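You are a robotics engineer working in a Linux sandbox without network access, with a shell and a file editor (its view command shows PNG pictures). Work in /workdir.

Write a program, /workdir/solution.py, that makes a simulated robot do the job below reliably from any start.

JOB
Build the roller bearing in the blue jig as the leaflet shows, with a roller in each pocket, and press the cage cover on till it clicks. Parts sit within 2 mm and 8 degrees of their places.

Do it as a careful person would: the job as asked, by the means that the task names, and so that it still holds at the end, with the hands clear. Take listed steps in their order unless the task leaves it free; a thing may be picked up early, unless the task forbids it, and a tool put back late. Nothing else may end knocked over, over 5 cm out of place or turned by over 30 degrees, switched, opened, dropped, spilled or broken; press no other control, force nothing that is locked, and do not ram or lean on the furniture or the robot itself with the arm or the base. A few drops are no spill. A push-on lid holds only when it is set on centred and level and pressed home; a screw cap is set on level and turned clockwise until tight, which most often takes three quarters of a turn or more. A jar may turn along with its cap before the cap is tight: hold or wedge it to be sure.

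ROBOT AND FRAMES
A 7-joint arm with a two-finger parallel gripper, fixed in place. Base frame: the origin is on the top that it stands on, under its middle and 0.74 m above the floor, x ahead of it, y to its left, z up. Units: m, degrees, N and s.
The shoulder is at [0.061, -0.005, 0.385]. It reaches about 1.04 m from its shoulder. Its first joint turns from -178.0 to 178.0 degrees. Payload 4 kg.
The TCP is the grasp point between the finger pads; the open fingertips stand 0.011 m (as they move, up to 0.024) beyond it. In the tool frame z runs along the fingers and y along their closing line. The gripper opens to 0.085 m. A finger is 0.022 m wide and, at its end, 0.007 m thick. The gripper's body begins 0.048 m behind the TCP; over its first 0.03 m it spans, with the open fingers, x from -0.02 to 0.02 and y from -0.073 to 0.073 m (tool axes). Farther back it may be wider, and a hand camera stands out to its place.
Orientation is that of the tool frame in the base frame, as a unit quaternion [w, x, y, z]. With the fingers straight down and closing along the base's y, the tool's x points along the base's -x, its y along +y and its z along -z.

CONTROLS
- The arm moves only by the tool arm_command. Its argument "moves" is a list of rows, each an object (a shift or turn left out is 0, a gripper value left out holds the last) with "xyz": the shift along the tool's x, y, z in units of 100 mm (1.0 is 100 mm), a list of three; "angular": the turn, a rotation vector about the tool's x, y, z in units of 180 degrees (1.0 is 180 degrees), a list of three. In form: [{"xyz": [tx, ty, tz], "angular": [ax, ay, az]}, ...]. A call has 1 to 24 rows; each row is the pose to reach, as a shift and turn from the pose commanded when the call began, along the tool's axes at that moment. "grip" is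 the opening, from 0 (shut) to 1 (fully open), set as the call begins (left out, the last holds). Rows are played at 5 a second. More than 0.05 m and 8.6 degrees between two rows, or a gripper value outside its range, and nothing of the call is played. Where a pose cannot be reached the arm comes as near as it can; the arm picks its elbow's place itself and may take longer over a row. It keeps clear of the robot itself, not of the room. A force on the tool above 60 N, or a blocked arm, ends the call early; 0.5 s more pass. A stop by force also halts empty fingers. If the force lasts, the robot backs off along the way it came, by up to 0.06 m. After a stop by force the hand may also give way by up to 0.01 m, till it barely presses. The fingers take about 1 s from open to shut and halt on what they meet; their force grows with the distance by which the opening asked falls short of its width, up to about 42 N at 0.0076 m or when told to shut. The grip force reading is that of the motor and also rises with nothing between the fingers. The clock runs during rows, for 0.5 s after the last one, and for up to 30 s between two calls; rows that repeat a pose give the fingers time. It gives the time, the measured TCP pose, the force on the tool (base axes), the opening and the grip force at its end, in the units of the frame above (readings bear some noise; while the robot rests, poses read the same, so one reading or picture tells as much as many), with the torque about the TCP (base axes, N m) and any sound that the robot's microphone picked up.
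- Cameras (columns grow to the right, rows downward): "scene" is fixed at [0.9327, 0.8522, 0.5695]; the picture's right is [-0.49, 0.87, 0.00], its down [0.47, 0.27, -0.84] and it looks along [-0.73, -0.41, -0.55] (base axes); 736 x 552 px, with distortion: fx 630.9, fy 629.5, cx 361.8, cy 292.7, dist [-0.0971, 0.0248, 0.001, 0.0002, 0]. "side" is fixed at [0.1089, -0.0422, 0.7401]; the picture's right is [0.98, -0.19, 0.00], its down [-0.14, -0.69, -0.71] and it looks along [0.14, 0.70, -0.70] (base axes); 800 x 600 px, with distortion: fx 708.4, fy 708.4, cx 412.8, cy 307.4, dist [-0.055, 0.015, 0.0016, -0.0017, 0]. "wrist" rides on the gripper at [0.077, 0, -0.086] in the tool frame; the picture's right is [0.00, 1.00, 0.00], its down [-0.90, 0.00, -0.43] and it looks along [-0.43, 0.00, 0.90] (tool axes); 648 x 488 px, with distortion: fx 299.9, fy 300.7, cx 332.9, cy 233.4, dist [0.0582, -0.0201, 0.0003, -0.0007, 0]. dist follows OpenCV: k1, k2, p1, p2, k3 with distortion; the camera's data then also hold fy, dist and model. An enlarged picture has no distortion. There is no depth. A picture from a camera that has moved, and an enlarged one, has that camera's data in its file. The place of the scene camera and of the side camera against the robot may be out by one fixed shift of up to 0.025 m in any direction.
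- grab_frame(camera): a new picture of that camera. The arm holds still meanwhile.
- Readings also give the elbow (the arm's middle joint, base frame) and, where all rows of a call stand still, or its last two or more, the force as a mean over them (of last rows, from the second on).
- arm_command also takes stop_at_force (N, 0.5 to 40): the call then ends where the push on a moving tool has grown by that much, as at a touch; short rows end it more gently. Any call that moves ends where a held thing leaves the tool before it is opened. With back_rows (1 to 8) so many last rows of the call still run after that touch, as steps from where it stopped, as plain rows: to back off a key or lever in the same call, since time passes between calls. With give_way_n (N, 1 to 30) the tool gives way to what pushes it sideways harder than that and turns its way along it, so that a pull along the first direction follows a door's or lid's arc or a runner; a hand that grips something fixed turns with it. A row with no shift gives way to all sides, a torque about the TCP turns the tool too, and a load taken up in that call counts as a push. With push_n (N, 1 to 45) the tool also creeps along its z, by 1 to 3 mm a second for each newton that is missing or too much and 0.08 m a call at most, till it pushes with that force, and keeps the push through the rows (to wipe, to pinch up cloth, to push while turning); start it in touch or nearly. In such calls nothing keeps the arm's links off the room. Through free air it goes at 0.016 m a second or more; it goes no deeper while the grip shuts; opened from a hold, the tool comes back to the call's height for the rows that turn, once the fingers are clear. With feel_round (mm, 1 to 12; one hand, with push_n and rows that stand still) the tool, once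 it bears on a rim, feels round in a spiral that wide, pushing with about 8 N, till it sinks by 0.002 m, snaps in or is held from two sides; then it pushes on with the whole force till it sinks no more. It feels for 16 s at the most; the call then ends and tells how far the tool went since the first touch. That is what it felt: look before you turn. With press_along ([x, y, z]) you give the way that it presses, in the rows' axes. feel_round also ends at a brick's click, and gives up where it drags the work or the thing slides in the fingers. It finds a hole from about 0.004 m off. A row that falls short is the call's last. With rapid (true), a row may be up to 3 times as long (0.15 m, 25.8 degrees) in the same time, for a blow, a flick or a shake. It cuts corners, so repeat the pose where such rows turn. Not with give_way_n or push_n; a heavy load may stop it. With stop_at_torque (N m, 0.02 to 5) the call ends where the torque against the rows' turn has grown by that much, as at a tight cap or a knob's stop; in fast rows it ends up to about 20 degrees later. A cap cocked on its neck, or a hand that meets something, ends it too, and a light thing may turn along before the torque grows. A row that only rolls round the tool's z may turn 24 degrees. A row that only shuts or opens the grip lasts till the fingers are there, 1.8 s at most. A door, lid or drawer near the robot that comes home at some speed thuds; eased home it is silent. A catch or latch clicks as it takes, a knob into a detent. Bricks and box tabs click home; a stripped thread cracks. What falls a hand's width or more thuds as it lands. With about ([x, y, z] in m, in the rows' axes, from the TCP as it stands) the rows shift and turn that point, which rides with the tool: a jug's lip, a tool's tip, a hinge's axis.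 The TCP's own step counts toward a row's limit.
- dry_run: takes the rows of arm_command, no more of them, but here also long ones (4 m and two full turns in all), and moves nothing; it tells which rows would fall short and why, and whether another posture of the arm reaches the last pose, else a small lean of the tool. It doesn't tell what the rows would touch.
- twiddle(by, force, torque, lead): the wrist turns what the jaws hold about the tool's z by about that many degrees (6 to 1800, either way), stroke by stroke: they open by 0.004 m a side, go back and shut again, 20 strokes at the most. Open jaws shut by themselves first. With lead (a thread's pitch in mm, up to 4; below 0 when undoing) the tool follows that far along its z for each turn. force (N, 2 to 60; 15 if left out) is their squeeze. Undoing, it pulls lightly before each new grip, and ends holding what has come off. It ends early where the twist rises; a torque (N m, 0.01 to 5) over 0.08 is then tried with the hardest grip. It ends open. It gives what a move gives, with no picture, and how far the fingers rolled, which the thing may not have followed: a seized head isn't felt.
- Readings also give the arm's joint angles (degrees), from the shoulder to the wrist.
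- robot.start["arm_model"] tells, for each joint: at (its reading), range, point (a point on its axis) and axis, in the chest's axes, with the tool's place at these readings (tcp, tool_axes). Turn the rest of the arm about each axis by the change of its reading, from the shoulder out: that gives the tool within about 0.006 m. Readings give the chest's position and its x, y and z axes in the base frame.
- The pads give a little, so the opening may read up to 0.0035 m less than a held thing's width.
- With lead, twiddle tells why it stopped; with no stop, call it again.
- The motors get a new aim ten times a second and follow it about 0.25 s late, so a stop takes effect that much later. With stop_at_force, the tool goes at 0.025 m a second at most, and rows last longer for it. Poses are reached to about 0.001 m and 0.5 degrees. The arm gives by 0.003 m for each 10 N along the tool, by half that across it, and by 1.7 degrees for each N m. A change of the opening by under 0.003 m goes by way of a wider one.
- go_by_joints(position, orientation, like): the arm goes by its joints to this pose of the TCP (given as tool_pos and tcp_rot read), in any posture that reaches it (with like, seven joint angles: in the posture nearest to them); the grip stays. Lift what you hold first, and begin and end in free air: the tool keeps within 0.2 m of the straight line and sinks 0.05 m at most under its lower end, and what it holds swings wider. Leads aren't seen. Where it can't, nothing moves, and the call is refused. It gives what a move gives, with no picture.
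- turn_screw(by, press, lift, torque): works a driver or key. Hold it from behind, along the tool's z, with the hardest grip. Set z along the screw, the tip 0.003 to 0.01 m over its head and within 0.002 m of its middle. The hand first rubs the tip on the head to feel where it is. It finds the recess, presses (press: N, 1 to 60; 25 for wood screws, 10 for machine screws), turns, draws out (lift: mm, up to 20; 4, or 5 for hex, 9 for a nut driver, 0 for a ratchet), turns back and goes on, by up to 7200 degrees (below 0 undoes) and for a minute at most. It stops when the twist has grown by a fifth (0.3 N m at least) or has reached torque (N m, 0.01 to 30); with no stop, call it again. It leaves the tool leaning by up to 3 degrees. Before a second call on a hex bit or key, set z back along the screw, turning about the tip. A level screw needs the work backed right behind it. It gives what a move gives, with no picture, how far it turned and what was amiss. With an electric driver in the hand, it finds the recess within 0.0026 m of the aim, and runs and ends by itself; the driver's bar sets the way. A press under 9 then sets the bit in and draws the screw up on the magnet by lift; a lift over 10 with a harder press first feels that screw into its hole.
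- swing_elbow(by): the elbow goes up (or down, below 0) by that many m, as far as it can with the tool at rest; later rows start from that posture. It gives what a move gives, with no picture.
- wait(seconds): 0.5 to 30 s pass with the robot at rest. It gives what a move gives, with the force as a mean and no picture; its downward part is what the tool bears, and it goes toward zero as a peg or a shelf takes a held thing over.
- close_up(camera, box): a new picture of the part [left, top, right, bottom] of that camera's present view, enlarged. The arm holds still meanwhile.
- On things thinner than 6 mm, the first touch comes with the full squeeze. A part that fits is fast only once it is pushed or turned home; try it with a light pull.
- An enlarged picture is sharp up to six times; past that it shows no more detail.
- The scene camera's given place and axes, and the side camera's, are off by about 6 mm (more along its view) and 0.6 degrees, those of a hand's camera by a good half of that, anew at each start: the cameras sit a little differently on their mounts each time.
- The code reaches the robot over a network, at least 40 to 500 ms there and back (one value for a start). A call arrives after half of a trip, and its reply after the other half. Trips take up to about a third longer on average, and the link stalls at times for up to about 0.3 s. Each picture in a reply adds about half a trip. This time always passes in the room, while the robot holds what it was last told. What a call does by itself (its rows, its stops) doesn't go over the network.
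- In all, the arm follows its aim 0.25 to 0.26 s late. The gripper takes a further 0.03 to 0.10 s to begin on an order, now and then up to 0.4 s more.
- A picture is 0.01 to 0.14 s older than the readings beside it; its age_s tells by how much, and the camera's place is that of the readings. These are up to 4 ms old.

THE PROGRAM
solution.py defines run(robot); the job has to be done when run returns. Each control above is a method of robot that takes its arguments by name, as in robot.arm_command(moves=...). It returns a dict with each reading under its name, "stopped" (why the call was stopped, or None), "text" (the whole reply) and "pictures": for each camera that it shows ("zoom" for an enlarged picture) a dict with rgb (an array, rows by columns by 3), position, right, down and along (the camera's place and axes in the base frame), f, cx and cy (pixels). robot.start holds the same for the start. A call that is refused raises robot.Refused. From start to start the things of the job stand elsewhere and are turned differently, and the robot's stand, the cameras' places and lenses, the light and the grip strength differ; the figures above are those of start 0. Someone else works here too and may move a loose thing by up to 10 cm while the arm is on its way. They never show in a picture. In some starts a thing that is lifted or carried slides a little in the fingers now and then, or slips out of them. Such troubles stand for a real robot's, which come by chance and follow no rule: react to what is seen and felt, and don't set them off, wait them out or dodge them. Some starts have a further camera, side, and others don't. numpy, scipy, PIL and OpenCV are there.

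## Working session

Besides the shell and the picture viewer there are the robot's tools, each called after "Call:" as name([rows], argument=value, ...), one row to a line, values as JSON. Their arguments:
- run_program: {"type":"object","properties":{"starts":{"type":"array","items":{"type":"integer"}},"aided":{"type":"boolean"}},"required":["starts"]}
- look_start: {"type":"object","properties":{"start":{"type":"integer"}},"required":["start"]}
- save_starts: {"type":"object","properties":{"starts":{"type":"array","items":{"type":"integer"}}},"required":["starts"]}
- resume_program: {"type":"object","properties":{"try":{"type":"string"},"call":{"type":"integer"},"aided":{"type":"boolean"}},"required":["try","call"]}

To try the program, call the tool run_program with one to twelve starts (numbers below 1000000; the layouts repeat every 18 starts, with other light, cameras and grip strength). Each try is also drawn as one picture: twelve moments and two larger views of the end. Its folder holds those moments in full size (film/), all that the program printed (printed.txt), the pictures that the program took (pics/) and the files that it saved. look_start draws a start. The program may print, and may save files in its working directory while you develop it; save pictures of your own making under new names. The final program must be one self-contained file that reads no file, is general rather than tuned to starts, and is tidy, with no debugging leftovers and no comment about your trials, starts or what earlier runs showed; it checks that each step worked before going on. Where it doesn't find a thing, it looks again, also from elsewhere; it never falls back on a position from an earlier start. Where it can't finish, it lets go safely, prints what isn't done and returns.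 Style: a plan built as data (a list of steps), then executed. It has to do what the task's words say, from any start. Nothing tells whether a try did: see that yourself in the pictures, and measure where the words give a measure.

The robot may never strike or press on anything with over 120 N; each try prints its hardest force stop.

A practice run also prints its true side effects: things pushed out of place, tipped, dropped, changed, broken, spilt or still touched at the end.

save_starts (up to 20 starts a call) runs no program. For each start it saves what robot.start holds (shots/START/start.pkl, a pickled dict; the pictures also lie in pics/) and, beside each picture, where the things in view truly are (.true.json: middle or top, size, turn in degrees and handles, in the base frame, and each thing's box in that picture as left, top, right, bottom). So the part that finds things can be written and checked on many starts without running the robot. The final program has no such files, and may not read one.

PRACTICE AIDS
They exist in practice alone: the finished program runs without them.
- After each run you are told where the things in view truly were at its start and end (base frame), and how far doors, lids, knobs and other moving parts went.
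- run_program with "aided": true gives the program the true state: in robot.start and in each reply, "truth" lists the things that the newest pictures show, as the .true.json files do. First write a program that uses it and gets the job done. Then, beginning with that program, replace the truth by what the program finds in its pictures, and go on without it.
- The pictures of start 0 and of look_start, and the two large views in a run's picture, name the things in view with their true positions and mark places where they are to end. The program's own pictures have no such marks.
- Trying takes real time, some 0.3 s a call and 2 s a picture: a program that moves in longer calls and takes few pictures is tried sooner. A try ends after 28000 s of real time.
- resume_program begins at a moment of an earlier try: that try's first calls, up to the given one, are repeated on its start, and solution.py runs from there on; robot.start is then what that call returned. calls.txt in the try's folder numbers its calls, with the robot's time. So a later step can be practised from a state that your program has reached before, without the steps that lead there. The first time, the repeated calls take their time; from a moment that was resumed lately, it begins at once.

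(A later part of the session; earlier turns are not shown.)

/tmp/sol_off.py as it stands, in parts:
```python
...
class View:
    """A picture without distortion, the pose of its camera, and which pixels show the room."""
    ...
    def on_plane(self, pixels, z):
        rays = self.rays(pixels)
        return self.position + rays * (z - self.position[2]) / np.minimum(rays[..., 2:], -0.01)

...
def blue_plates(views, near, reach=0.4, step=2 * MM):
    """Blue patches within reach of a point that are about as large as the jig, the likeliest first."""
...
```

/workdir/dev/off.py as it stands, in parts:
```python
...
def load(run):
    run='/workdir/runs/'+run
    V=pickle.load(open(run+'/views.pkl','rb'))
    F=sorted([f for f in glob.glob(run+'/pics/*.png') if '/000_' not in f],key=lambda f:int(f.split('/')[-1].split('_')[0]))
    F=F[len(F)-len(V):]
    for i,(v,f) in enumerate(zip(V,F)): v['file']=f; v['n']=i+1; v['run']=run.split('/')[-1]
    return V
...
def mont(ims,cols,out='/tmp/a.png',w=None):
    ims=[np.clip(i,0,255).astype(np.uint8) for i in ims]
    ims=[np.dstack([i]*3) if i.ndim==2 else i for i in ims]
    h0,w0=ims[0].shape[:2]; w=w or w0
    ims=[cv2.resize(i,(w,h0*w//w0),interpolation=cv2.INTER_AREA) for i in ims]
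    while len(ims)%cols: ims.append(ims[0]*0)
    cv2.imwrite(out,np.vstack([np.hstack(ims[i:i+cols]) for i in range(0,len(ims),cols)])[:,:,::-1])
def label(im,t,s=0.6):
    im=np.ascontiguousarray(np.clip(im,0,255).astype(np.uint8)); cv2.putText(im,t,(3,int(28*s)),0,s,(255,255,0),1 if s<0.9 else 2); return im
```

```bash
cd /workdir && cat dev/e_task.py
```

```text
# ---------------------------------------------------------------- the work

LOOKOUT = 0.32        # height of the TCP for views of the whole bench
CRUISE = 0.11         # height of the TCP on the way from one thing to the next
STANDOFF = 45 * MM    # from here the hand goes straight in along its fingers
SQUEEZE = 8 * MM
# Views of the jig for the calibration: roll and tilt in degrees, distance and sideways shift.
JIG_VIEWS = ((0, 0, 0.2, 0.1), (0, 0, 0.13, -0.1), (90, 0, 0.13, 0.08), (90, 0, 0.045, 0), (30, -15, 0.085, -0.05),
             (-30, 22, 0.1, 0.06), (-90, 0, 0.045, 0), (-90, 0, 0.13, -0.08))


class Fitter:
    """Carries out the steps of the plan."""

    def __init__(self, robot):
        self.robot = robot
        self.arm = Arm(robot)
        self.camera = HandCamera(self.arm)
        self.bench = None
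        self.held = None      # the part in the fingers, in the tool frame
        self.width = 0.0      # its width between them
        self.source = None    # the tool pose at which it was taken
        self.offered = None   # the step whose part has been brought over the jig
        self.setbacks = []    # sightings, once for each time that they have been followed in vain

    # ---- looking

    def overview(self, point, side=0.0):
        arm = self.arm
        azimuth = arm.azimuth(point)
        # The wrist stays well out from the shoulder; near things are seen past the side of the fingers.
        distance = np.clip(apart(point, arm.shoulder), 0.36, 0.9)
        axes = tool_axes(azimuth, 12 * DEG) if distance > 0.46 else tool_axes(azimuth + 90 * DEG)
        position, axes = arm.leaned(at_height(arm.shoulder, 0.0) + distance * heading(azimuth), axes, LOOKOUT)
        if self.bench:
            position = self.bench.confined(position)
        pose = arm.leaned(at_height(position + side * axes[:, 1], LOOKOUT), axes)
        arm.travel(*pose, LOOKOUT, opening=FULL_OPENING, exact=False)
        return self.camera.whole()

    def look(self, point, radius, ahead, sides):
        """Enlarged pictures of the point from places side by side; shifts count towards the jig."""
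        arm = self.arm
        position, axes = arm.leaned(point, tool_axes(arm.azimuth(point)), ahead)
        across = axes[:, 1] * np.copysign(1, axes[:, 1] @ (self.bench.centre - point))
        views = []
        for side in sides:
            arm.travel(*arm.leaned(position + side * across, axes), CRUISE, opening=FULL_OPENING, exact=False)
            views.append(self.camera.close_up(point, radius))
        return views

    def find_jig(self):
        arm = self.arm
        pictures = {name: View(picture) for name, picture in self.robot.start["pictures"].items()}
        # The scene camera points at the workplace; the hand stays near there until it has seen the jig.
        workplace = pictures["scene"].on_plane(pictures["scene"].centre, 0.0)
        ways = [plate.foot - workplace for plate in blue_plates(pictures.values(), workplace)[:1]]
        for way in (*ways, np.zeros(3), *(0.14 * spokes(4))):
            plates = blue_plates([self.overview(workplace + min(norm(way), 0.18) * unit(way))], workplace)
            if plates and plates[0].match > 0.7:
                break
        else:
            raise Trouble("no blue jig is in view")
        jig, views = plates[0], []
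        for roll, tilt, ahead, side in JIG_VIEWS:
            axes = tool_axes(arm.azimuth(jig.foot) + roll * DEG, tilt * DEG)
            arm.move(arm.leaned(at_height(jig.foot, 20 * MM) + side * axes[:, 1], axes, ahead))
            views.append(self.camera.close_up(at_height(jig.foot, 10 * MM), 95 * MM))
            tag(kind='calib', jig=(jig.foot, bearing_of(jig.axes[:, 0])))
        self.bench = Bench(calibrate(self.camera, views, jig))

    def survey(self):
        bench = self.bench
        outward = self.arm.azimuth(bench.centre)
        # Each survey looks from other places than the one before.
        ring = 0.27 * spokes(6) @ turn((25 * DEG * len(bench.surveys) - outward) * Z)
        spots = [bench.centre, bench.centre + 0.42 * bench.along, *(bench.centre + ring)]
        views = []
        for spot, side in product(spots, (-0.03, 0.03)):
            views.append(self.overview(spot, side))
            tag(kind='survey', jig=(bench.centre, bench.yaw))
        self.arm.move(self.arm.leaned(at_height(bench.centre, LOOKOUT), tool_axes(outward)), exact=False)
        bench.survey(views)
        debug("sighted", [(p.kind.name, round(float(p.match), 2), (p.foot / MM).round().tolist()) for p in bench.sighted[:18]])

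    def examine(self, sighting):
        """Measures a sighted part from close by; None if no such part is there."""
        kind, reach = sighting.kind, 15 * MM
        views = self.look(sighting.centre, kind.radius + 2 * reach, 0.1, (0.06, 0.0))
        grounds = [at_height(sighting.centre, level) for level in self.bench.levels(sighting.centre, reach)]
        part = recognise(views, kind, grounds, reach)
        tag(kind='examine', sighting=(kind.name, grounds))
        debug("examined", part)
        return part if part.match > RECOGNISED else None

    def find(self, kind):
        """The part of this kind that is next to be taken."""
        bench = self.bench

        def promise(sighting):
            failures = sum(other.kind is kind and apart(other.centre, sighting.centre) < 15 * MM
                           for other in self.setbacks)
            return min(sighting.match, 1.2) - apart(sighting.centre, bench.middle) - 0.15 * failures

        for sighting in sorted((part for part in bench.sighted if part.kind is kind), key=promise)[:-3:-1]:
            self.setbacks.append(sighting)
            part = self.examine(sighting)
            if part:
                bench.sighted = [other for other in bench.sighted
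                                 if other is not sighting and part.beside(other.centre) > 0]
                return part
            self.setbacks += [sighting] * 3
        raise Trouble(f"no {kind.name} was found")

    def find_stray(self, kind):
        """A part of this kind that has come down on the jig outside any seat, if there is one."""
        bench = self.bench
        views = self.look(at_height(bench.centre, 40 * MM), 60 * MM, 90 * MM, (-0.05, 0.0, 0.05))
        for view, fitted in product(views, bench.fitted):
            if fitted.kind is kind:
                view.hide(fitted.place(kind.height * Z + (kind.radius + 0.5 * MM) * spokes(16)))
        levels = np.arange(kind.seat, bench.top + 3.5 * MM, 3 * MM)
        part = recognise(views, kind, [at_height(bench.centre, level) for level in levels], 40 * MM)
        tag(kind='stray', part=kind.name, jig=(bench.centre, bench.yaw), fitted=[p.centre for p in bench.fitted])
        debug("stray", part, (part.centre - bench.centre) / MM)
        if part.match < CERTAIN:
            return None
        for seat in (bench.seat(kind, pocket) for pocket in range(POCKETS)):
            if norm(part.centre - seat.centre) < 2 * MM and not part.inverted:
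                bench.fitted.append(seat)
                return None
        return part

    # ---- taking and setting down

    def choose(self, choices, obstacles):
        """Of (cost, poses, width, result) choices, the result that is cheapest, within reach and clear."""
        arm, best, lowest = self.arm, None, np.inf
        choices = [(cost + 0.3 * abs(arm.roll(*poses[0])), poses, *rest) for cost, poses, *rest in choices
                   if arm.overreach(*poses[0]) == 0]
        for cost, poses, width, result in sorted(choices, key=lambda choice: choice[0]):
            if cost >= lowest:
                break
            way = [(position - back * axes[:, 2], axes)
                   for position, axes in poses for back in (STANDOFF, 0.3 * STANDOFF, 0.0)]
            if not all(arm.reaches(*pose) for pose in way):
                continue
            room = min(self.bench.room(obstacles, *pose, width) for pose in way)
            cost += 2.5 * max(4 - room / MM, 0)
            if room > MM and cost < lowest and arm.admits(*poses[0]):
                best, lowest = result, cost
        debug("chosen", lowest, best)
        return best

    def take(self, part):
        """Grips the part and lifts it."""
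        arm, bench, kind = self.arm, self.bench, part.kind
        choices = [(grip.cost, [grip.pose(bench.settled(part))], grip.width, grip) for grip in grips(part)]
        grip = self.choose(choices, bench.obstacles(part.centre, kind.radius))
        if grip is None:
            raise Trouble(f"the hand cannot get at the {kind.name}")
        position, axes = grip.pose(part)
        arm.travel(position - STANDOFF * axes[:, 2], axes, CRUISE, opening=grip.width + GAP)
        part = measure([self.camera.close_up(part.centre, kind.radius + 15 * MM)], part)
        debug("last look", part)
        if part.match < 0.7 * RECOGNISED:
            raise Trouble(f"the {kind.name} is no longer where it was")
        position, _ = self.source = grip.pose(bench.settled(part))
        arm.creep(position, step=3 * MM)
        if norm(arm.position - position) > 3 * MM:
            raise Trouble(f"the fingers met something beside the {kind.name}")
        self.width = grip.width
        arm.grip(grip.width - SQUEEZE)
        self.held = part.relative_to(arm.position, arm.axes)
        debug("gripped", arm.opening / MM, arm.reply["grip_force"], (arm.position - position) / MM, self.held.centre / MM, arm.reply["force"])
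        if not self.holding():
            raise Trouble(f"the fingers missed the {kind.name}")
        part = replace(part, centre=part.centre - self.held.centre[1] * arm.axes[:, 1])
        seen = measure([self.camera.close_up(part.centre, kind.radius + 12 * MM)], part)
        debug("in grip", seen)
        self.held = (seen if seen.match > RECOGNISED else part).relative_to(arm.position, arm.axes)
        tag(kind='hand', held=(kind.name, self.held.centre, self.held.axes))
        lifted = arm.aim + 6 * MM * Z
        arm.move(arm.leaned(lifted, axes), arm.leaned(lifted - 0.7 * STANDOFF * axes[:, 2], axes), step=10 * MM)

    def holding(self):
        return self.held is not None and -4.5 * MM < self.arm.opening - self.width < 2 * MM

    def measure_held(self):
        """Measures the part anew in the fingers, where it may have slid down; tells whether it is made out."""
        arm, kind = self.arm, self.held.kind
        if not self.holding():
            raise Trouble(f"the {kind.name} has left the fingers")
        part = self.held.carried(arm.position, arm.axes)
        view = self.camera.close_up(part.centre, kind.radius + 14 * MM)
        tag(kind='hand', held=(kind.name, self.held.centre, self.held.axes))
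        fits = []
        for drop, pivot in product(range(0, 10, 1), [0] if kind is ROLLER else [0, -6, 6]):
            guess = Part(kind, part.centre - drop * MM * Z, turn(pivot * DEG * arm.axes[:, 1]) @ part.axes)
            fit = refine([view], guess, GRIPPED)
            fits.append((fit.match - 0.02 * norm(fit.centre - part.centre) / MM, fit))
        fit = max(fits, key=lambda scored: scored[0])[1]
        debug("held", arm.opening / MM, self.held.centre / MM, (fit.centre - part.centre) / MM, fit)
        if fit.match > RECOGNISED:
            self.held = fit.relative_to(arm.position, arm.axes)
        return fit.match > RECOGNISED

    def can_stand(self):
        """Whether the held part's underside can be turned to the bench."""
        along = self.held.axis[2]
        return (-along if self.held.kind.back else abs(along)) > np.cos(58 * DEG)

    def resting_pose(self, ground, yaw):
        """The tool pose at which the held part stands on this point or, if it cannot stand, lies there."""
        held = self.held
        if self.can_stand() or abs(held.axis[2]) > np.cos(32 * DEG):
            down, height = held.axis * np.sign(held.axis[2]), held.kind.height / 2
        else:
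            down, height = unit(Z - held.axis * held.axis[2]), held.kind.radius
        axes = tool_axes(yaw) @ turn(swing(down, Z))
        return ground + height * Z - axes @ held.centre, axes

    def release(self):
        """Opens the fingers a little and draws them back."""
        self.arm.grip(max(self.width, self.arm.opening) + GAP)
        self.held = None
        self.arm.back_off(STANDOFF)

    def parking_choices(self):
        """Free spots for the held part from which the next grip can be made."""
        arm, kind = self.arm, self.held.kind
        for spot, room in zip(*self.bench.clearings()):
            if room < kind.radius + 22 * MM or not 0.3 < apart(spot, arm.shoulder) < 0.66:
                continue
            cost = 2 * apart(spot, arm.aim) + 60 * max(kind.radius + 45 * MM - room, 0)
            for yaw in arm.azimuth(spot) + np.arange(-90, 91, 45) * DEG:
                pose = self.resting_pose(spot, yaw)
                part = self.held.carried(*pose)
                if not part.lying:
                    yield cost, [pose], self.width, (spot, yaw)
                for grip in righting_grips(part) if part.lying else ():
                    yield cost + 10 * grip.cost, [pose, grip.pose(part)], self.width, (spot, yaw)

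    def park(self):
        """Sets the held part down where it can be gripped better; returns it as a sighting."""
        arm, bench, kind = self.arm, self.bench, self.held.kind
        choice = self.choose(self.parking_choices(), bench.obstacles(bench.centre, WORK_RADIUS))
        if choice is None:
            raise Trouble(f"there is no free spot for the {kind.name}")
        spot, yaw = choice
        arm.travel(*arm.leaned(*self.resting_pose(spot + 38 * MM * Z, yaw)), CRUISE)
        self.measure_held()
        arm.feel(self.resting_pose(spot + 3 * MM * Z, yaw)[0], step=3 * MM)
        arm.feel(self.resting_pose(spot - 4 * MM * Z, yaw)[0], step=0.6 * MM, force=2.5)
        part = self.held.carried(arm.position, arm.axes)
        debug("parked", part, spot / MM)
        if part.centre[2] - part.half_height > 8 * MM:
            bench.sighted.append(replace(standing(kind, spot), match=2.0))
            raise Trouble(f"something is in the way under the {kind.name}")
        self.release()
        return part

    def put_back(self):
        """Sets the held part down where it was taken."""
        position, axes = self.source
        self.arm.travel(position - STANDOFF * axes[:, 2], axes, CRUISE)
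        self.arm.feel(position)
        self.release()

    def fetch(self, part):
        """Takes the part, setting it down and gripping it anew until it is held by its top."""
        kind = part.kind
        for _ in range(5):
            self.take(part)
            if not part.lying and self.can_stand() and self.shortfall() < kind.sink:
                return
            part = self.examine(self.park())
            if part is None:
                raise Trouble(f"the {kind.name} is not where it was set down")
        raise Trouble(f"the {kind.name} cannot be gripped by its top")

    # ---- fitting

    def shortfall(self):
        """How far over its seat the held part still is when the fingers are down on the rim."""
        kind = self.held.kind
        position, axes = self.resting_pose(kind.seat * Z, 0.0)
        rim = NEST.height if kind is OUTER_RING else OUTER_RING.seat + OUTER_RING.height
        return rim + 0.5 * MM - lowest_point(hand_boxes(self.width)[:2], position, axes)

    def insert(self, seat, mouth):
        """Lowers the held part into the mouth, brings it over its seat and lets go."""
        arm, bench, kind, top = self.arm, self.bench, seat.kind, self.bench.top

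        def pose(yaw, place, height):
            if kind is CAGE:
                axes = self.resting_pose(place, yaw)[1]
                yaw += wrap(bench.yaw - bearing_of(axes @ self.held.axes[:, 0]), POCKET_ANGLE)
            return self.resting_pose(at_height(place, height), yaw)

        # A pocket forgives more along its radius, which is the way that the camera judges worse.
        yaws = bearing_of(seat.centre - bench.centre) + np.arange(0, 360, 180 if kind is ROLLER else 30) * DEG
        heights = kind.seat + max(self.shortfall(), 0.0) + 4 * MM, top + 15 * MM
        choices = [(0.0, [pose(yaw, mouth, height) for height in heights], self.width, yaw) for yaw in yaws]
        yaw = self.choose(choices, bench.obstacles(mouth, kind.radius))
        if yaw is None:
            raise Trouble(f"the hand cannot bring the {kind.name} to its seat")
        arm.travel(*pose(yaw, mouth, top + 15 * MM), CRUISE)
        if not self.measure_held():
            raise Trouble(f"the {kind.name} is not made out in the fingers")
        arm.move(pose(yaw, mouth, top + 4 * MM), step=6 * MM)
        depth = kind.seat + max(self.shortfall(), 0.0)
        *stages, entered = (pose(yaw, mouth, max(height, depth + 2 * MM))[0]
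                            for height in (top + 2 * MM, top - 2.5 * MM, depth))
        if all(arm.creep(stage, force=5) for stage in stages):
            debug("over", (arm.position - stages[-1]) / MM)
            arm.feel(entered, force=5)
        debug("lowered", (arm.position - entered) / MM, arm.reply["force"], (depth - kind.seat) / MM)
        if arm.position[2] > entered[2] + 2.5 * MM and self.holding():
            arm.push_down(8, feel_round=2.5, press_along=(-arm.aim_axes[2]).tolist())
            debug("felt round", (arm.position - entered) / MM, arm.reply["force"])
        if arm.position[2] > entered[2] + 2.5 * MM:
            raise Trouble(f"the {kind.name} does not go in")
        # A roller that is in its pocket takes the cage along, back into line with the jig.
        above = pose(yaw, seat.centre, depth + 1.5 * MM)[0]
        if apart(arm.position, above) > MM:
            arm.aim = arm.position
            arm.feel(above, step=MM, force=10)
        arm.feel(above - 2.5 * MM * Z, force=5)
        debug("down", (arm.position - above) / MM, arm.reply["force"])
        self.release()

    def inspect(self, seat):
        """Looks whether the part sits in its seat, and how the cage is turned."""
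        bench, kind = self.bench, seat.kind
        views = self.look(at_height(bench.centre, 45 * MM), 46 * MM, 65 * MM, (-0.05, 0.05))
        if kind in (CAGE, ROLLER):
            foot = at_height(bench.centre, CAGE.seat)
            guesses = [standing(CAGE, foot, bench.yaw + by * DEG) for by in range(-21, 22, 3)]
            cage = measure(views, slide(views, guesses, 3 * MM), FREE)
            debug("inspect", cage, (cage.centre - bench.centre) / MM)
            if cage.match > RECOGNISED:
                bench.cage = cage
        part = cage if kind is CAGE else vetted(views, measure(views, slide(views, [seat], 6 * MM), FREE))
        proud = part.centre[2] + part.half_height - kind.seat - kind.height
        debug("inspect", part, (part.centre - seat.centre) / MM, proud / MM)
        if part.match > CERTAIN and -3 * MM < proud < (3.5 if kind is COVER else 2) * MM:
            bench.fitted.append(seat)
        return bench.is_filled(seat)

    def press(self, seat, force, **options):
        """Presses on a part's top with the fingertips; tells whether that is at its proper height."""
        arm, kind = self.arm, seat.kind
        opening = 2 * kind.face[0] + 1.5 * MM
        home = seat.foot + (kind.height + fingertip(opening)) * Z
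        arm.travel(home + 25 * MM * Z, tool_axes(arm.azimuth(home)), CRUISE, opening=opening)
        arm.feel(home - 2 * MM * Z, step=MM)
        debug("touch", (arm.position[2] - home[2]) / MM, arm.sounds)
        if -1.5 * MM < arm.position[2] - home[2] < 10 * MM:
            arm.push_down(force, **options)
        proud = arm.position[2] - home[2]
        debug("pressed", force, proud / MM, arm.sounds)
        # The robot may take the parting of fingers and part for a slip and end this move early.
        arm.play(arm.path([(arm.aim + STANDOFF * Z, arm.aim_axes)], 8 * MM))
        arm.back_off(STANDOFF)
        return abs(proud) < 1.2 * MM

    def fit(self, kind, pocket=0):
        """Brings one part into its seat; one that sticks on the way is pressed, one that lies astray is taken anew."""
        bench, seat, pressed = self.bench, self.bench.seat(kind, pocket), False
        for _ in range(5):
            stray = self.find_stray(kind) if self.offered == (kind, pocket) and not self.inspect(seat) else None
            if bench.is_filled(seat):
                return
            if stray and not pressed and apart(stray.centre, seat.centre) < 0.15 * kind.radius and stray.axis[2] > 0.99:
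                pressed = True
                self.press(seat, 8, feel_round=2)
            else:
                self.fetch(stray or self.find(kind))
                self.offered = kind, pocket
                self.insert(seat, bench.cage.place(pocket_offset(kind, pocket)) if kind is ROLLER else seat.foot)
        raise Trouble(f"the {kind.name} does not sit in its place")

    def press_cover(self):
        """Presses until the cover has clicked; before pressing harder, makes sure that it still lies right."""
        bench, seat = self.bench, self.bench.seat(COVER)
        for force in (15, 30, 45):
            if not bench.is_filled(seat):
                self.fit(COVER)
            home = self.press(seat, force)
            if home and any(word in sound for sound in self.arm.sounds for word in ("click", "snap")):
                return
            bench.fitted.pop()
        raise Trouble("the cover does not click")

    def let_go(self):
        """Frees the hand after an attempt that failed."""
        if self.held and not self.holding():
            self.release()
        elif self.arm.aim[2] < CRUISE - 10 * MM:
            self.arm.back_off(STANDOFF)
        if self.held:
            try:
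                self.park()
            except Trouble:
                self.put_back() if self.holding() else self.release()

    def start_afresh(self):
        self.let_go()
        if self.bench and self.bench.surveys:
            self.survey()

    def withdraw(self):
        self.let_go()
        self.arm.move(self.arm.leaned(at_height(self.arm.aim, 0.25), self.arm.aim_axes), exact=False)


# ---------------------------------------------------------------- the plan

@dataclass(frozen=True)
class Step:
    name: str
    action: Callable
    arguments: tuple = ()
    attempts: int = 6


PLAN = [
    Step("find the jig", Fitter.find_jig, attempts=3),
    Step("find the parts", Fitter.survey, attempts=3),
    Step("set the outer ring in the jig", Fitter.fit, (OUTER_RING,)),
    Step("set the cage in the outer ring", Fitter.fit, (CAGE,)),
    *(Step(f"put a roller in pocket {pocket + 1}", Fitter.fit, (ROLLER, pocket)) for pocket in range(POCKETS)),
    Step("set the inner ring between the rollers", Fitter.fit, (INNER_RING,)),
    Step("lay the cover on the cage", Fitter.fit, (COVER,)),
    Step("press the cover on till it clicks", Fitter.press_cover, attempts=3),
    Step("take the hand clear", Fitter.withdraw, attempts=3),
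]


def carry_out(step, fitter):
    """Tries a step until it has worked; tells whether it has."""
    for attempt in range(step.attempts):
        try:
            debug("STEP", step.name, attempt)
            if attempt:
                fitter.start_afresh()
            step.action(fitter, *step.arguments)
            return True
        except (Trouble, fitter.robot.Refused, cv2.error, ValueError) as trouble:
            debug("TROUBLE", trouble, "" if isinstance(trouble, Trouble) else traceback.format_exc())
            print(f"{step.name}: {trouble}")
    return False


def run(robot):
    fitter = Fitter(robot)
    for index, step in enumerate(PLAN):
        if not carry_out(step, fitter):
            carry_out(PLAN[-1], fitter)
            print("Not done: " + "; ".join(rest.name for rest in PLAN[index:-1] or [step]))
            return
    print("The bearing is built.")
```

```bash
cd /workdir && cat dev/off.py dev/z_dev.py; cat build.sh final.py; sed -n 420,520p dev/a_core.py
```

```text
import sys,pickle,glob,os
import numpy as np, cv2
src=''.join(open(f).read() for f in sorted(glob.glob('/workdir/dev/[a-y]_*.py')))
open('/tmp/sol_off.py','w').write(src+'\nVERB=[True]\ndef debug(*a):\n    if VERB[0]: print(*a)\ndef tag(**k): pass\n')
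sys.path.insert(0,'/tmp'); sys.dont_write_bytecode=True
from sol_off import *
import sol_off
np.set_printoptions(suppress=True,linewidth=200,precision=2)
def load(run):
    run='/workdir/runs/'+run
    V=pickle.load(open(run+'/views.pkl','rb'))
    F=sorted([f for f in glob.glob(run+'/pics/*.png') if '/000_' not in f],key=lambda f:int(f.split('/')[-1].split('_')[0]))
    F=F[len(F)-len(V):]
    for i,(v,f) in enumerate(zip(V,F)): v['file']=f; v['n']=i+1; v['run']=run.split('/')[-1]
    return V
class FA: pass
def fcam(d,ref=None):
    ref=ref or d
    c=HandCamera.__new__(HandCamera); a=FA(); a.position=d['tp']; a.axes=d['tR']; a.opening=d['opening']; c.arm=a; c.offset=ref['offset']; c.mount=ref['mount']; return c
def mk(d,ref=None):
    p=dict(d['picture']); p['rgb']=cv2.imread(d['file'])[:,:,::-1].copy()
    if 'tp' not in d: return View(p)
    return fcam(d,ref).placed(p)
def mont(ims,cols,out='/tmp/a.png',w=None):
    ims=[np.clip(i,0,255).astype(np.uint8) for i in ims]
    ims=[np.dstack([i]*3) if i.ndim==2 else i for i in ims]
    h0,w0=ims[0].shape[:2]; w=w or w0
    ims=[cv2.resize(i,(w,h0*w//w0),interpolation=cv2.INTER_AREA) for i in ims]
    while len(ims)%cols: ims.append(ims[0]*0)
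    cv2.imwrite(out,np.vstack([np.hstack(ims[i:i+cols]) for i in range(0,len(ims),cols)])[:,:,::-1])
def label(im,t,s=0.6):
    im=np.ascontiguousarray(np.clip(im,0,255).astype(np.uint8)); cv2.putText(im,t,(3,int(28*s)),0,s,(255,255,0),1 if s<0.9 else 2); return im

# ---- development only
import pickle, traceback
np.set_printoptions(suppress=True, linewidth=200, precision=2)
_LOG = []
_VIEWS = []
_N = [0, 0]
_NM = {'outer ring': 'outer ring', 'cage': 'brass cage', 'roller': 'steel roller', 'inner ring': 'inner ring', 'cage cover': 'bronze cage cover'}
def _fmt(x):
    if isinstance(x, (float, np.floating)): return f"{x:.2f}"
    if isinstance(x, Part):
        s = f"<{x.kind.name} {x.centre / MM} " + (f"lying {bearing_of(x.axis) / DEG:.1f}" if x.lying else f"tilt {norm(x.axis[:2]) / DEG:.1f}") + (f" yaw {bearing_of(x.axes[:, 0]) / DEG % 45:.1f}" if x.kind is CAGE else "") + f" m {x.match:.2f}"
        T = [t for t in (_VIEWS[-1].get('truth') or []) if t['name'] == _NM.get(x.kind.name)]
        if T:
            t = min(T, key=lambda t: norm(np.array(t['centre']) - x.centre))
            s += f" err {((x.centre - t['centre']) / MM).round(1)}" + (f" tyaw {t['yaw'] % 45:.1f}" if x.kind is CAGE else "") + (f" ttilt {t['tilt']}" if t['tilt'] else "")
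        return s + ">"
    return str(x)
def debug(*a):
    _LOG.append(f"[{_N[0]}|v{len(_VIEWS)}] " + " ".join(_fmt(x) for x in a).replace('np.float64', '').replace('array', ''))
def tag(**k):
    _VIEWS[-1].update(k)
class Rec:
    def __init__(s, robot):
        s.r = robot; s.start = robot.start; s.Refused = robot.Refused; s.log = [('start', {}, s.strip(robot.start))]
    def strip(s, r):
        d = dict(r); d['pictures'] = {c: {k: v for k, v in p.items() if k != 'rgb'} for c, p in (r.get('pictures') or {}).items()}; return d
    def __getattr__(s, n):
        f = getattr(s.r, n)
        def g(**k):
            r = f(**k); s.log.append((n, k, s.strip(r))); _N[0] += 1
            for c, p in s.log[-1][2]['pictures'].items():
                _VIEWS.append(dict(picture=p, call=_N[0], truth=r.get('truth'), camera=k.get('camera')))
            if n == 'dry_run' and 'every row is in reach' not in r['text']: debug('DRY', r['text'][:300])
            if n in ('arm_command', 'wait', 'go_by_joints'):
                extra = r['text'].split('chest axes')[1].split('\n')[1:]
                extra += [l for l in r['text'].split('chest axes')[0].split('\n') if l.split(':')[0] not in ('time_s','tool_pos','tcp_rot','force','mean force','wrist_torque','grip_width','grip_force','joint angles','elbow',"joints allow a turn about the tool's z of",'chest position','')]
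                extra = [e[:40] if 'as much as was asked' in e else e for e in extra]
                if extra: debug('  reply:', extra, r['tool_pos'], r['force'])
            return r
        return g
_placed = HandCamera.placed
def _placed2(self, picture):
    v = _placed(self, picture)
    if picture is not self.lens:
        _VIEWS[-1].update(tp=self.arm.position, tR=self.arm.axes, opening=self.arm.opening, offset=self.offset, mount=self.mount)
    return v
HandCamera.placed = _placed2
_run = run
def run(robot):
    robot = Rec(robot)
    try:
        _run(robot)
    except Exception:
        debug(traceback.format_exc()); print(traceback.format_exc()[-600:])
    finally:
        pickle.dump(robot.log, open('log.pkl', 'wb')); pickle.dump(_VIEWS, open('views.pkl', 'wb'))
        open('debug.txt', 'w').write('\n'.join(_LOG) + '\n')
cd /workdir; cat dev/a_core.py dev/b_parts.py dev/c_jig.py dev/d_bench.py dev/e_task.py dev/z_dev.py > solution.py; python3 -B -c "import solution"
import re,glob
s=''.join(open(f).read() for f in sorted(glob.glob('/workdir/dev/[a-y]_*.py')))
s=''.join(l for l in s.splitlines(True) if not re.match(r'\s*(debug|tag)\(',l))
open('/workdir/solution.py','w').write(s)
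```

```bash
cd /workdir/dev && cat ../runs/018_start76/pics/000_scene.json; echo; cat > t76.py <<'E'
from off import *
import json
def vw(f):
    p=json.load(open(f[:-4]+'.json')); p['rgb']=cv2.imread(f)[:,:,::-1].copy(); return View(p)
F=sorted(glob.glob('../runs/018_start76/pics/*.png'))
V=[vw(f) for f in F]
wp=V[0].on_plane(V[0].centre,0.0)
print('workplace',wp)
for f,v in zip(F,V):
    print(f[-14:],v.position,[(p.foot,round(p.match,2)) for p in blue_plates([v],wp)][:4],[(p.foot,round(p.match,2)) for p in blue_plates([v],np.array([.45,-.23,0]))][:3])
mont([label(v.rgb,f[-14:]) for v,f in zip(V,F)][:12],4,w=480)
E
python3 t76.py; grep -n "def blueness" -A8 *.py
```

```text
{"position": [1.3513, -0.7025, 0.3257], "right": [0.4401, 0.8979, 0.0], "down": [0.2011, -0.0986, -0.9746], "along": [-0.8751, 0.4289, -0.224], "f": 704.0, "cx": 361.8, "cy": 292.7, "fy": 702.4, "dist": [-0.0971, 0.0248, 0.001, 0.0002, 0], "model": "radial", "age_s": 0.1}
workplace [ 0.08 -0.08  0.  ]
/000_scene.png [ 1.35 -0.7   0.33] [(array([ 0.43, -0.24,  0.  ]), np.float64(0.6))] []
s/000_side.png [ 0.17 -0.64  0.85] [] [(array([ 0.46, -0.24,  0.  ]), np.float64(0.83)), (array([ 0.46, -0.24,  0.  ]), np.float64(0.81)), (array([ 0.46, -0.24,  0.  ]), np.float64(0.74))]
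/000_wrist.png [0.27 0.14 0.39] [] [(array([ 0.45, -0.23,  0.  ]), np.float64(0.75)), (array([ 0.45, -0.23,  0.  ]), np.float64(0.7)), (array([ 0.45, -0.23,  0.  ]), np.float64(0.65))]
/004_wrist.png [ 0.39 -0.17  0.41] [] [(array([ 0.45, -0.24,  0.  ]), np.float64(0.98)), (array([ 0.45, -0.24,  0.  ]), np.float64(0.97)), (array([ 0.45, -0.24,  0.  ]), np.float64(0.87))]
/007_wrist.png [ 0.23 -0.33  0.41] [] []
/013_wrist.png [ 0.42 -0.09  0.4 ] [] [(array([ 0.45, -0.24,  0.  ]), np.float64(0.92)), (array([ 0.45, -0.24,  0.  ]), np.float64(0.88)), (array([ 0.45, -0.24,  0.  ]), np.float64(0.87))]
/018_wrist.png [ 0.39 -0.17  0.41] [] [(array([ 0.45, -0.24,  0.  ]), np.float64(0.99)), (array([ 0.45, -0.24,  0.  ]), np.float64(0.97)), (array([ 0.45, -0.24,  0.  ]), np.float64(0.87))]
/022_wrist.png [ 0.23 -0.33  0.41] [] []
/026_wrist.png [ 0.42 -0.09  0.4 ] [] [(array([ 0.45, -0.24,  0.  ]), np.float64(0.92)), (array([ 0.45, -0.24,  0.  ]), np.float64(0.9)), (array([ 0.45, -0.24,  0.  ]), np.float64(0.83))]
/031_wrist.png [ 0.4  -0.16  0.41] [] [(array([ 0.45, -0.24,  0.  ]), np.float64(0.97)), (array([ 0.45, -0.24,  0.  ]), np.float64(0.95)), (array([ 0.45, -0.24,  0.  ]), np.float64(0.87))]
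/035_wrist.png [ 0.23 -0.33  0.41] [] []
/038_wrist.png [ 0.42 -0.09  0.4 ] [] [(array([ 0.45, -0.24,  0.  ]), np.float64(0.92)), (array([ 0.45, -0.24,  0.  ]), np.float64(0.9)), (array([ 0.45, -0.24,  0.  ]), np.float64(0.83))]
b_parts.py:190:def blueness(colours):
b_parts.py-191-    return (colours[..., 2] - colours[..., 0]) / (colours[..., 2] + colours[..., 0] + 30)
b_parts.py-192-
b_parts.py-193-
b_parts.py-194-def tinted(colours, kind):
b_parts.py-195-    return np.log(colours + 12) @ np.array(kind.tint, np.float32)
b_parts.py-196-
b_parts.py-197-
b_parts.py-198-def edge_field(colours, kind):
```

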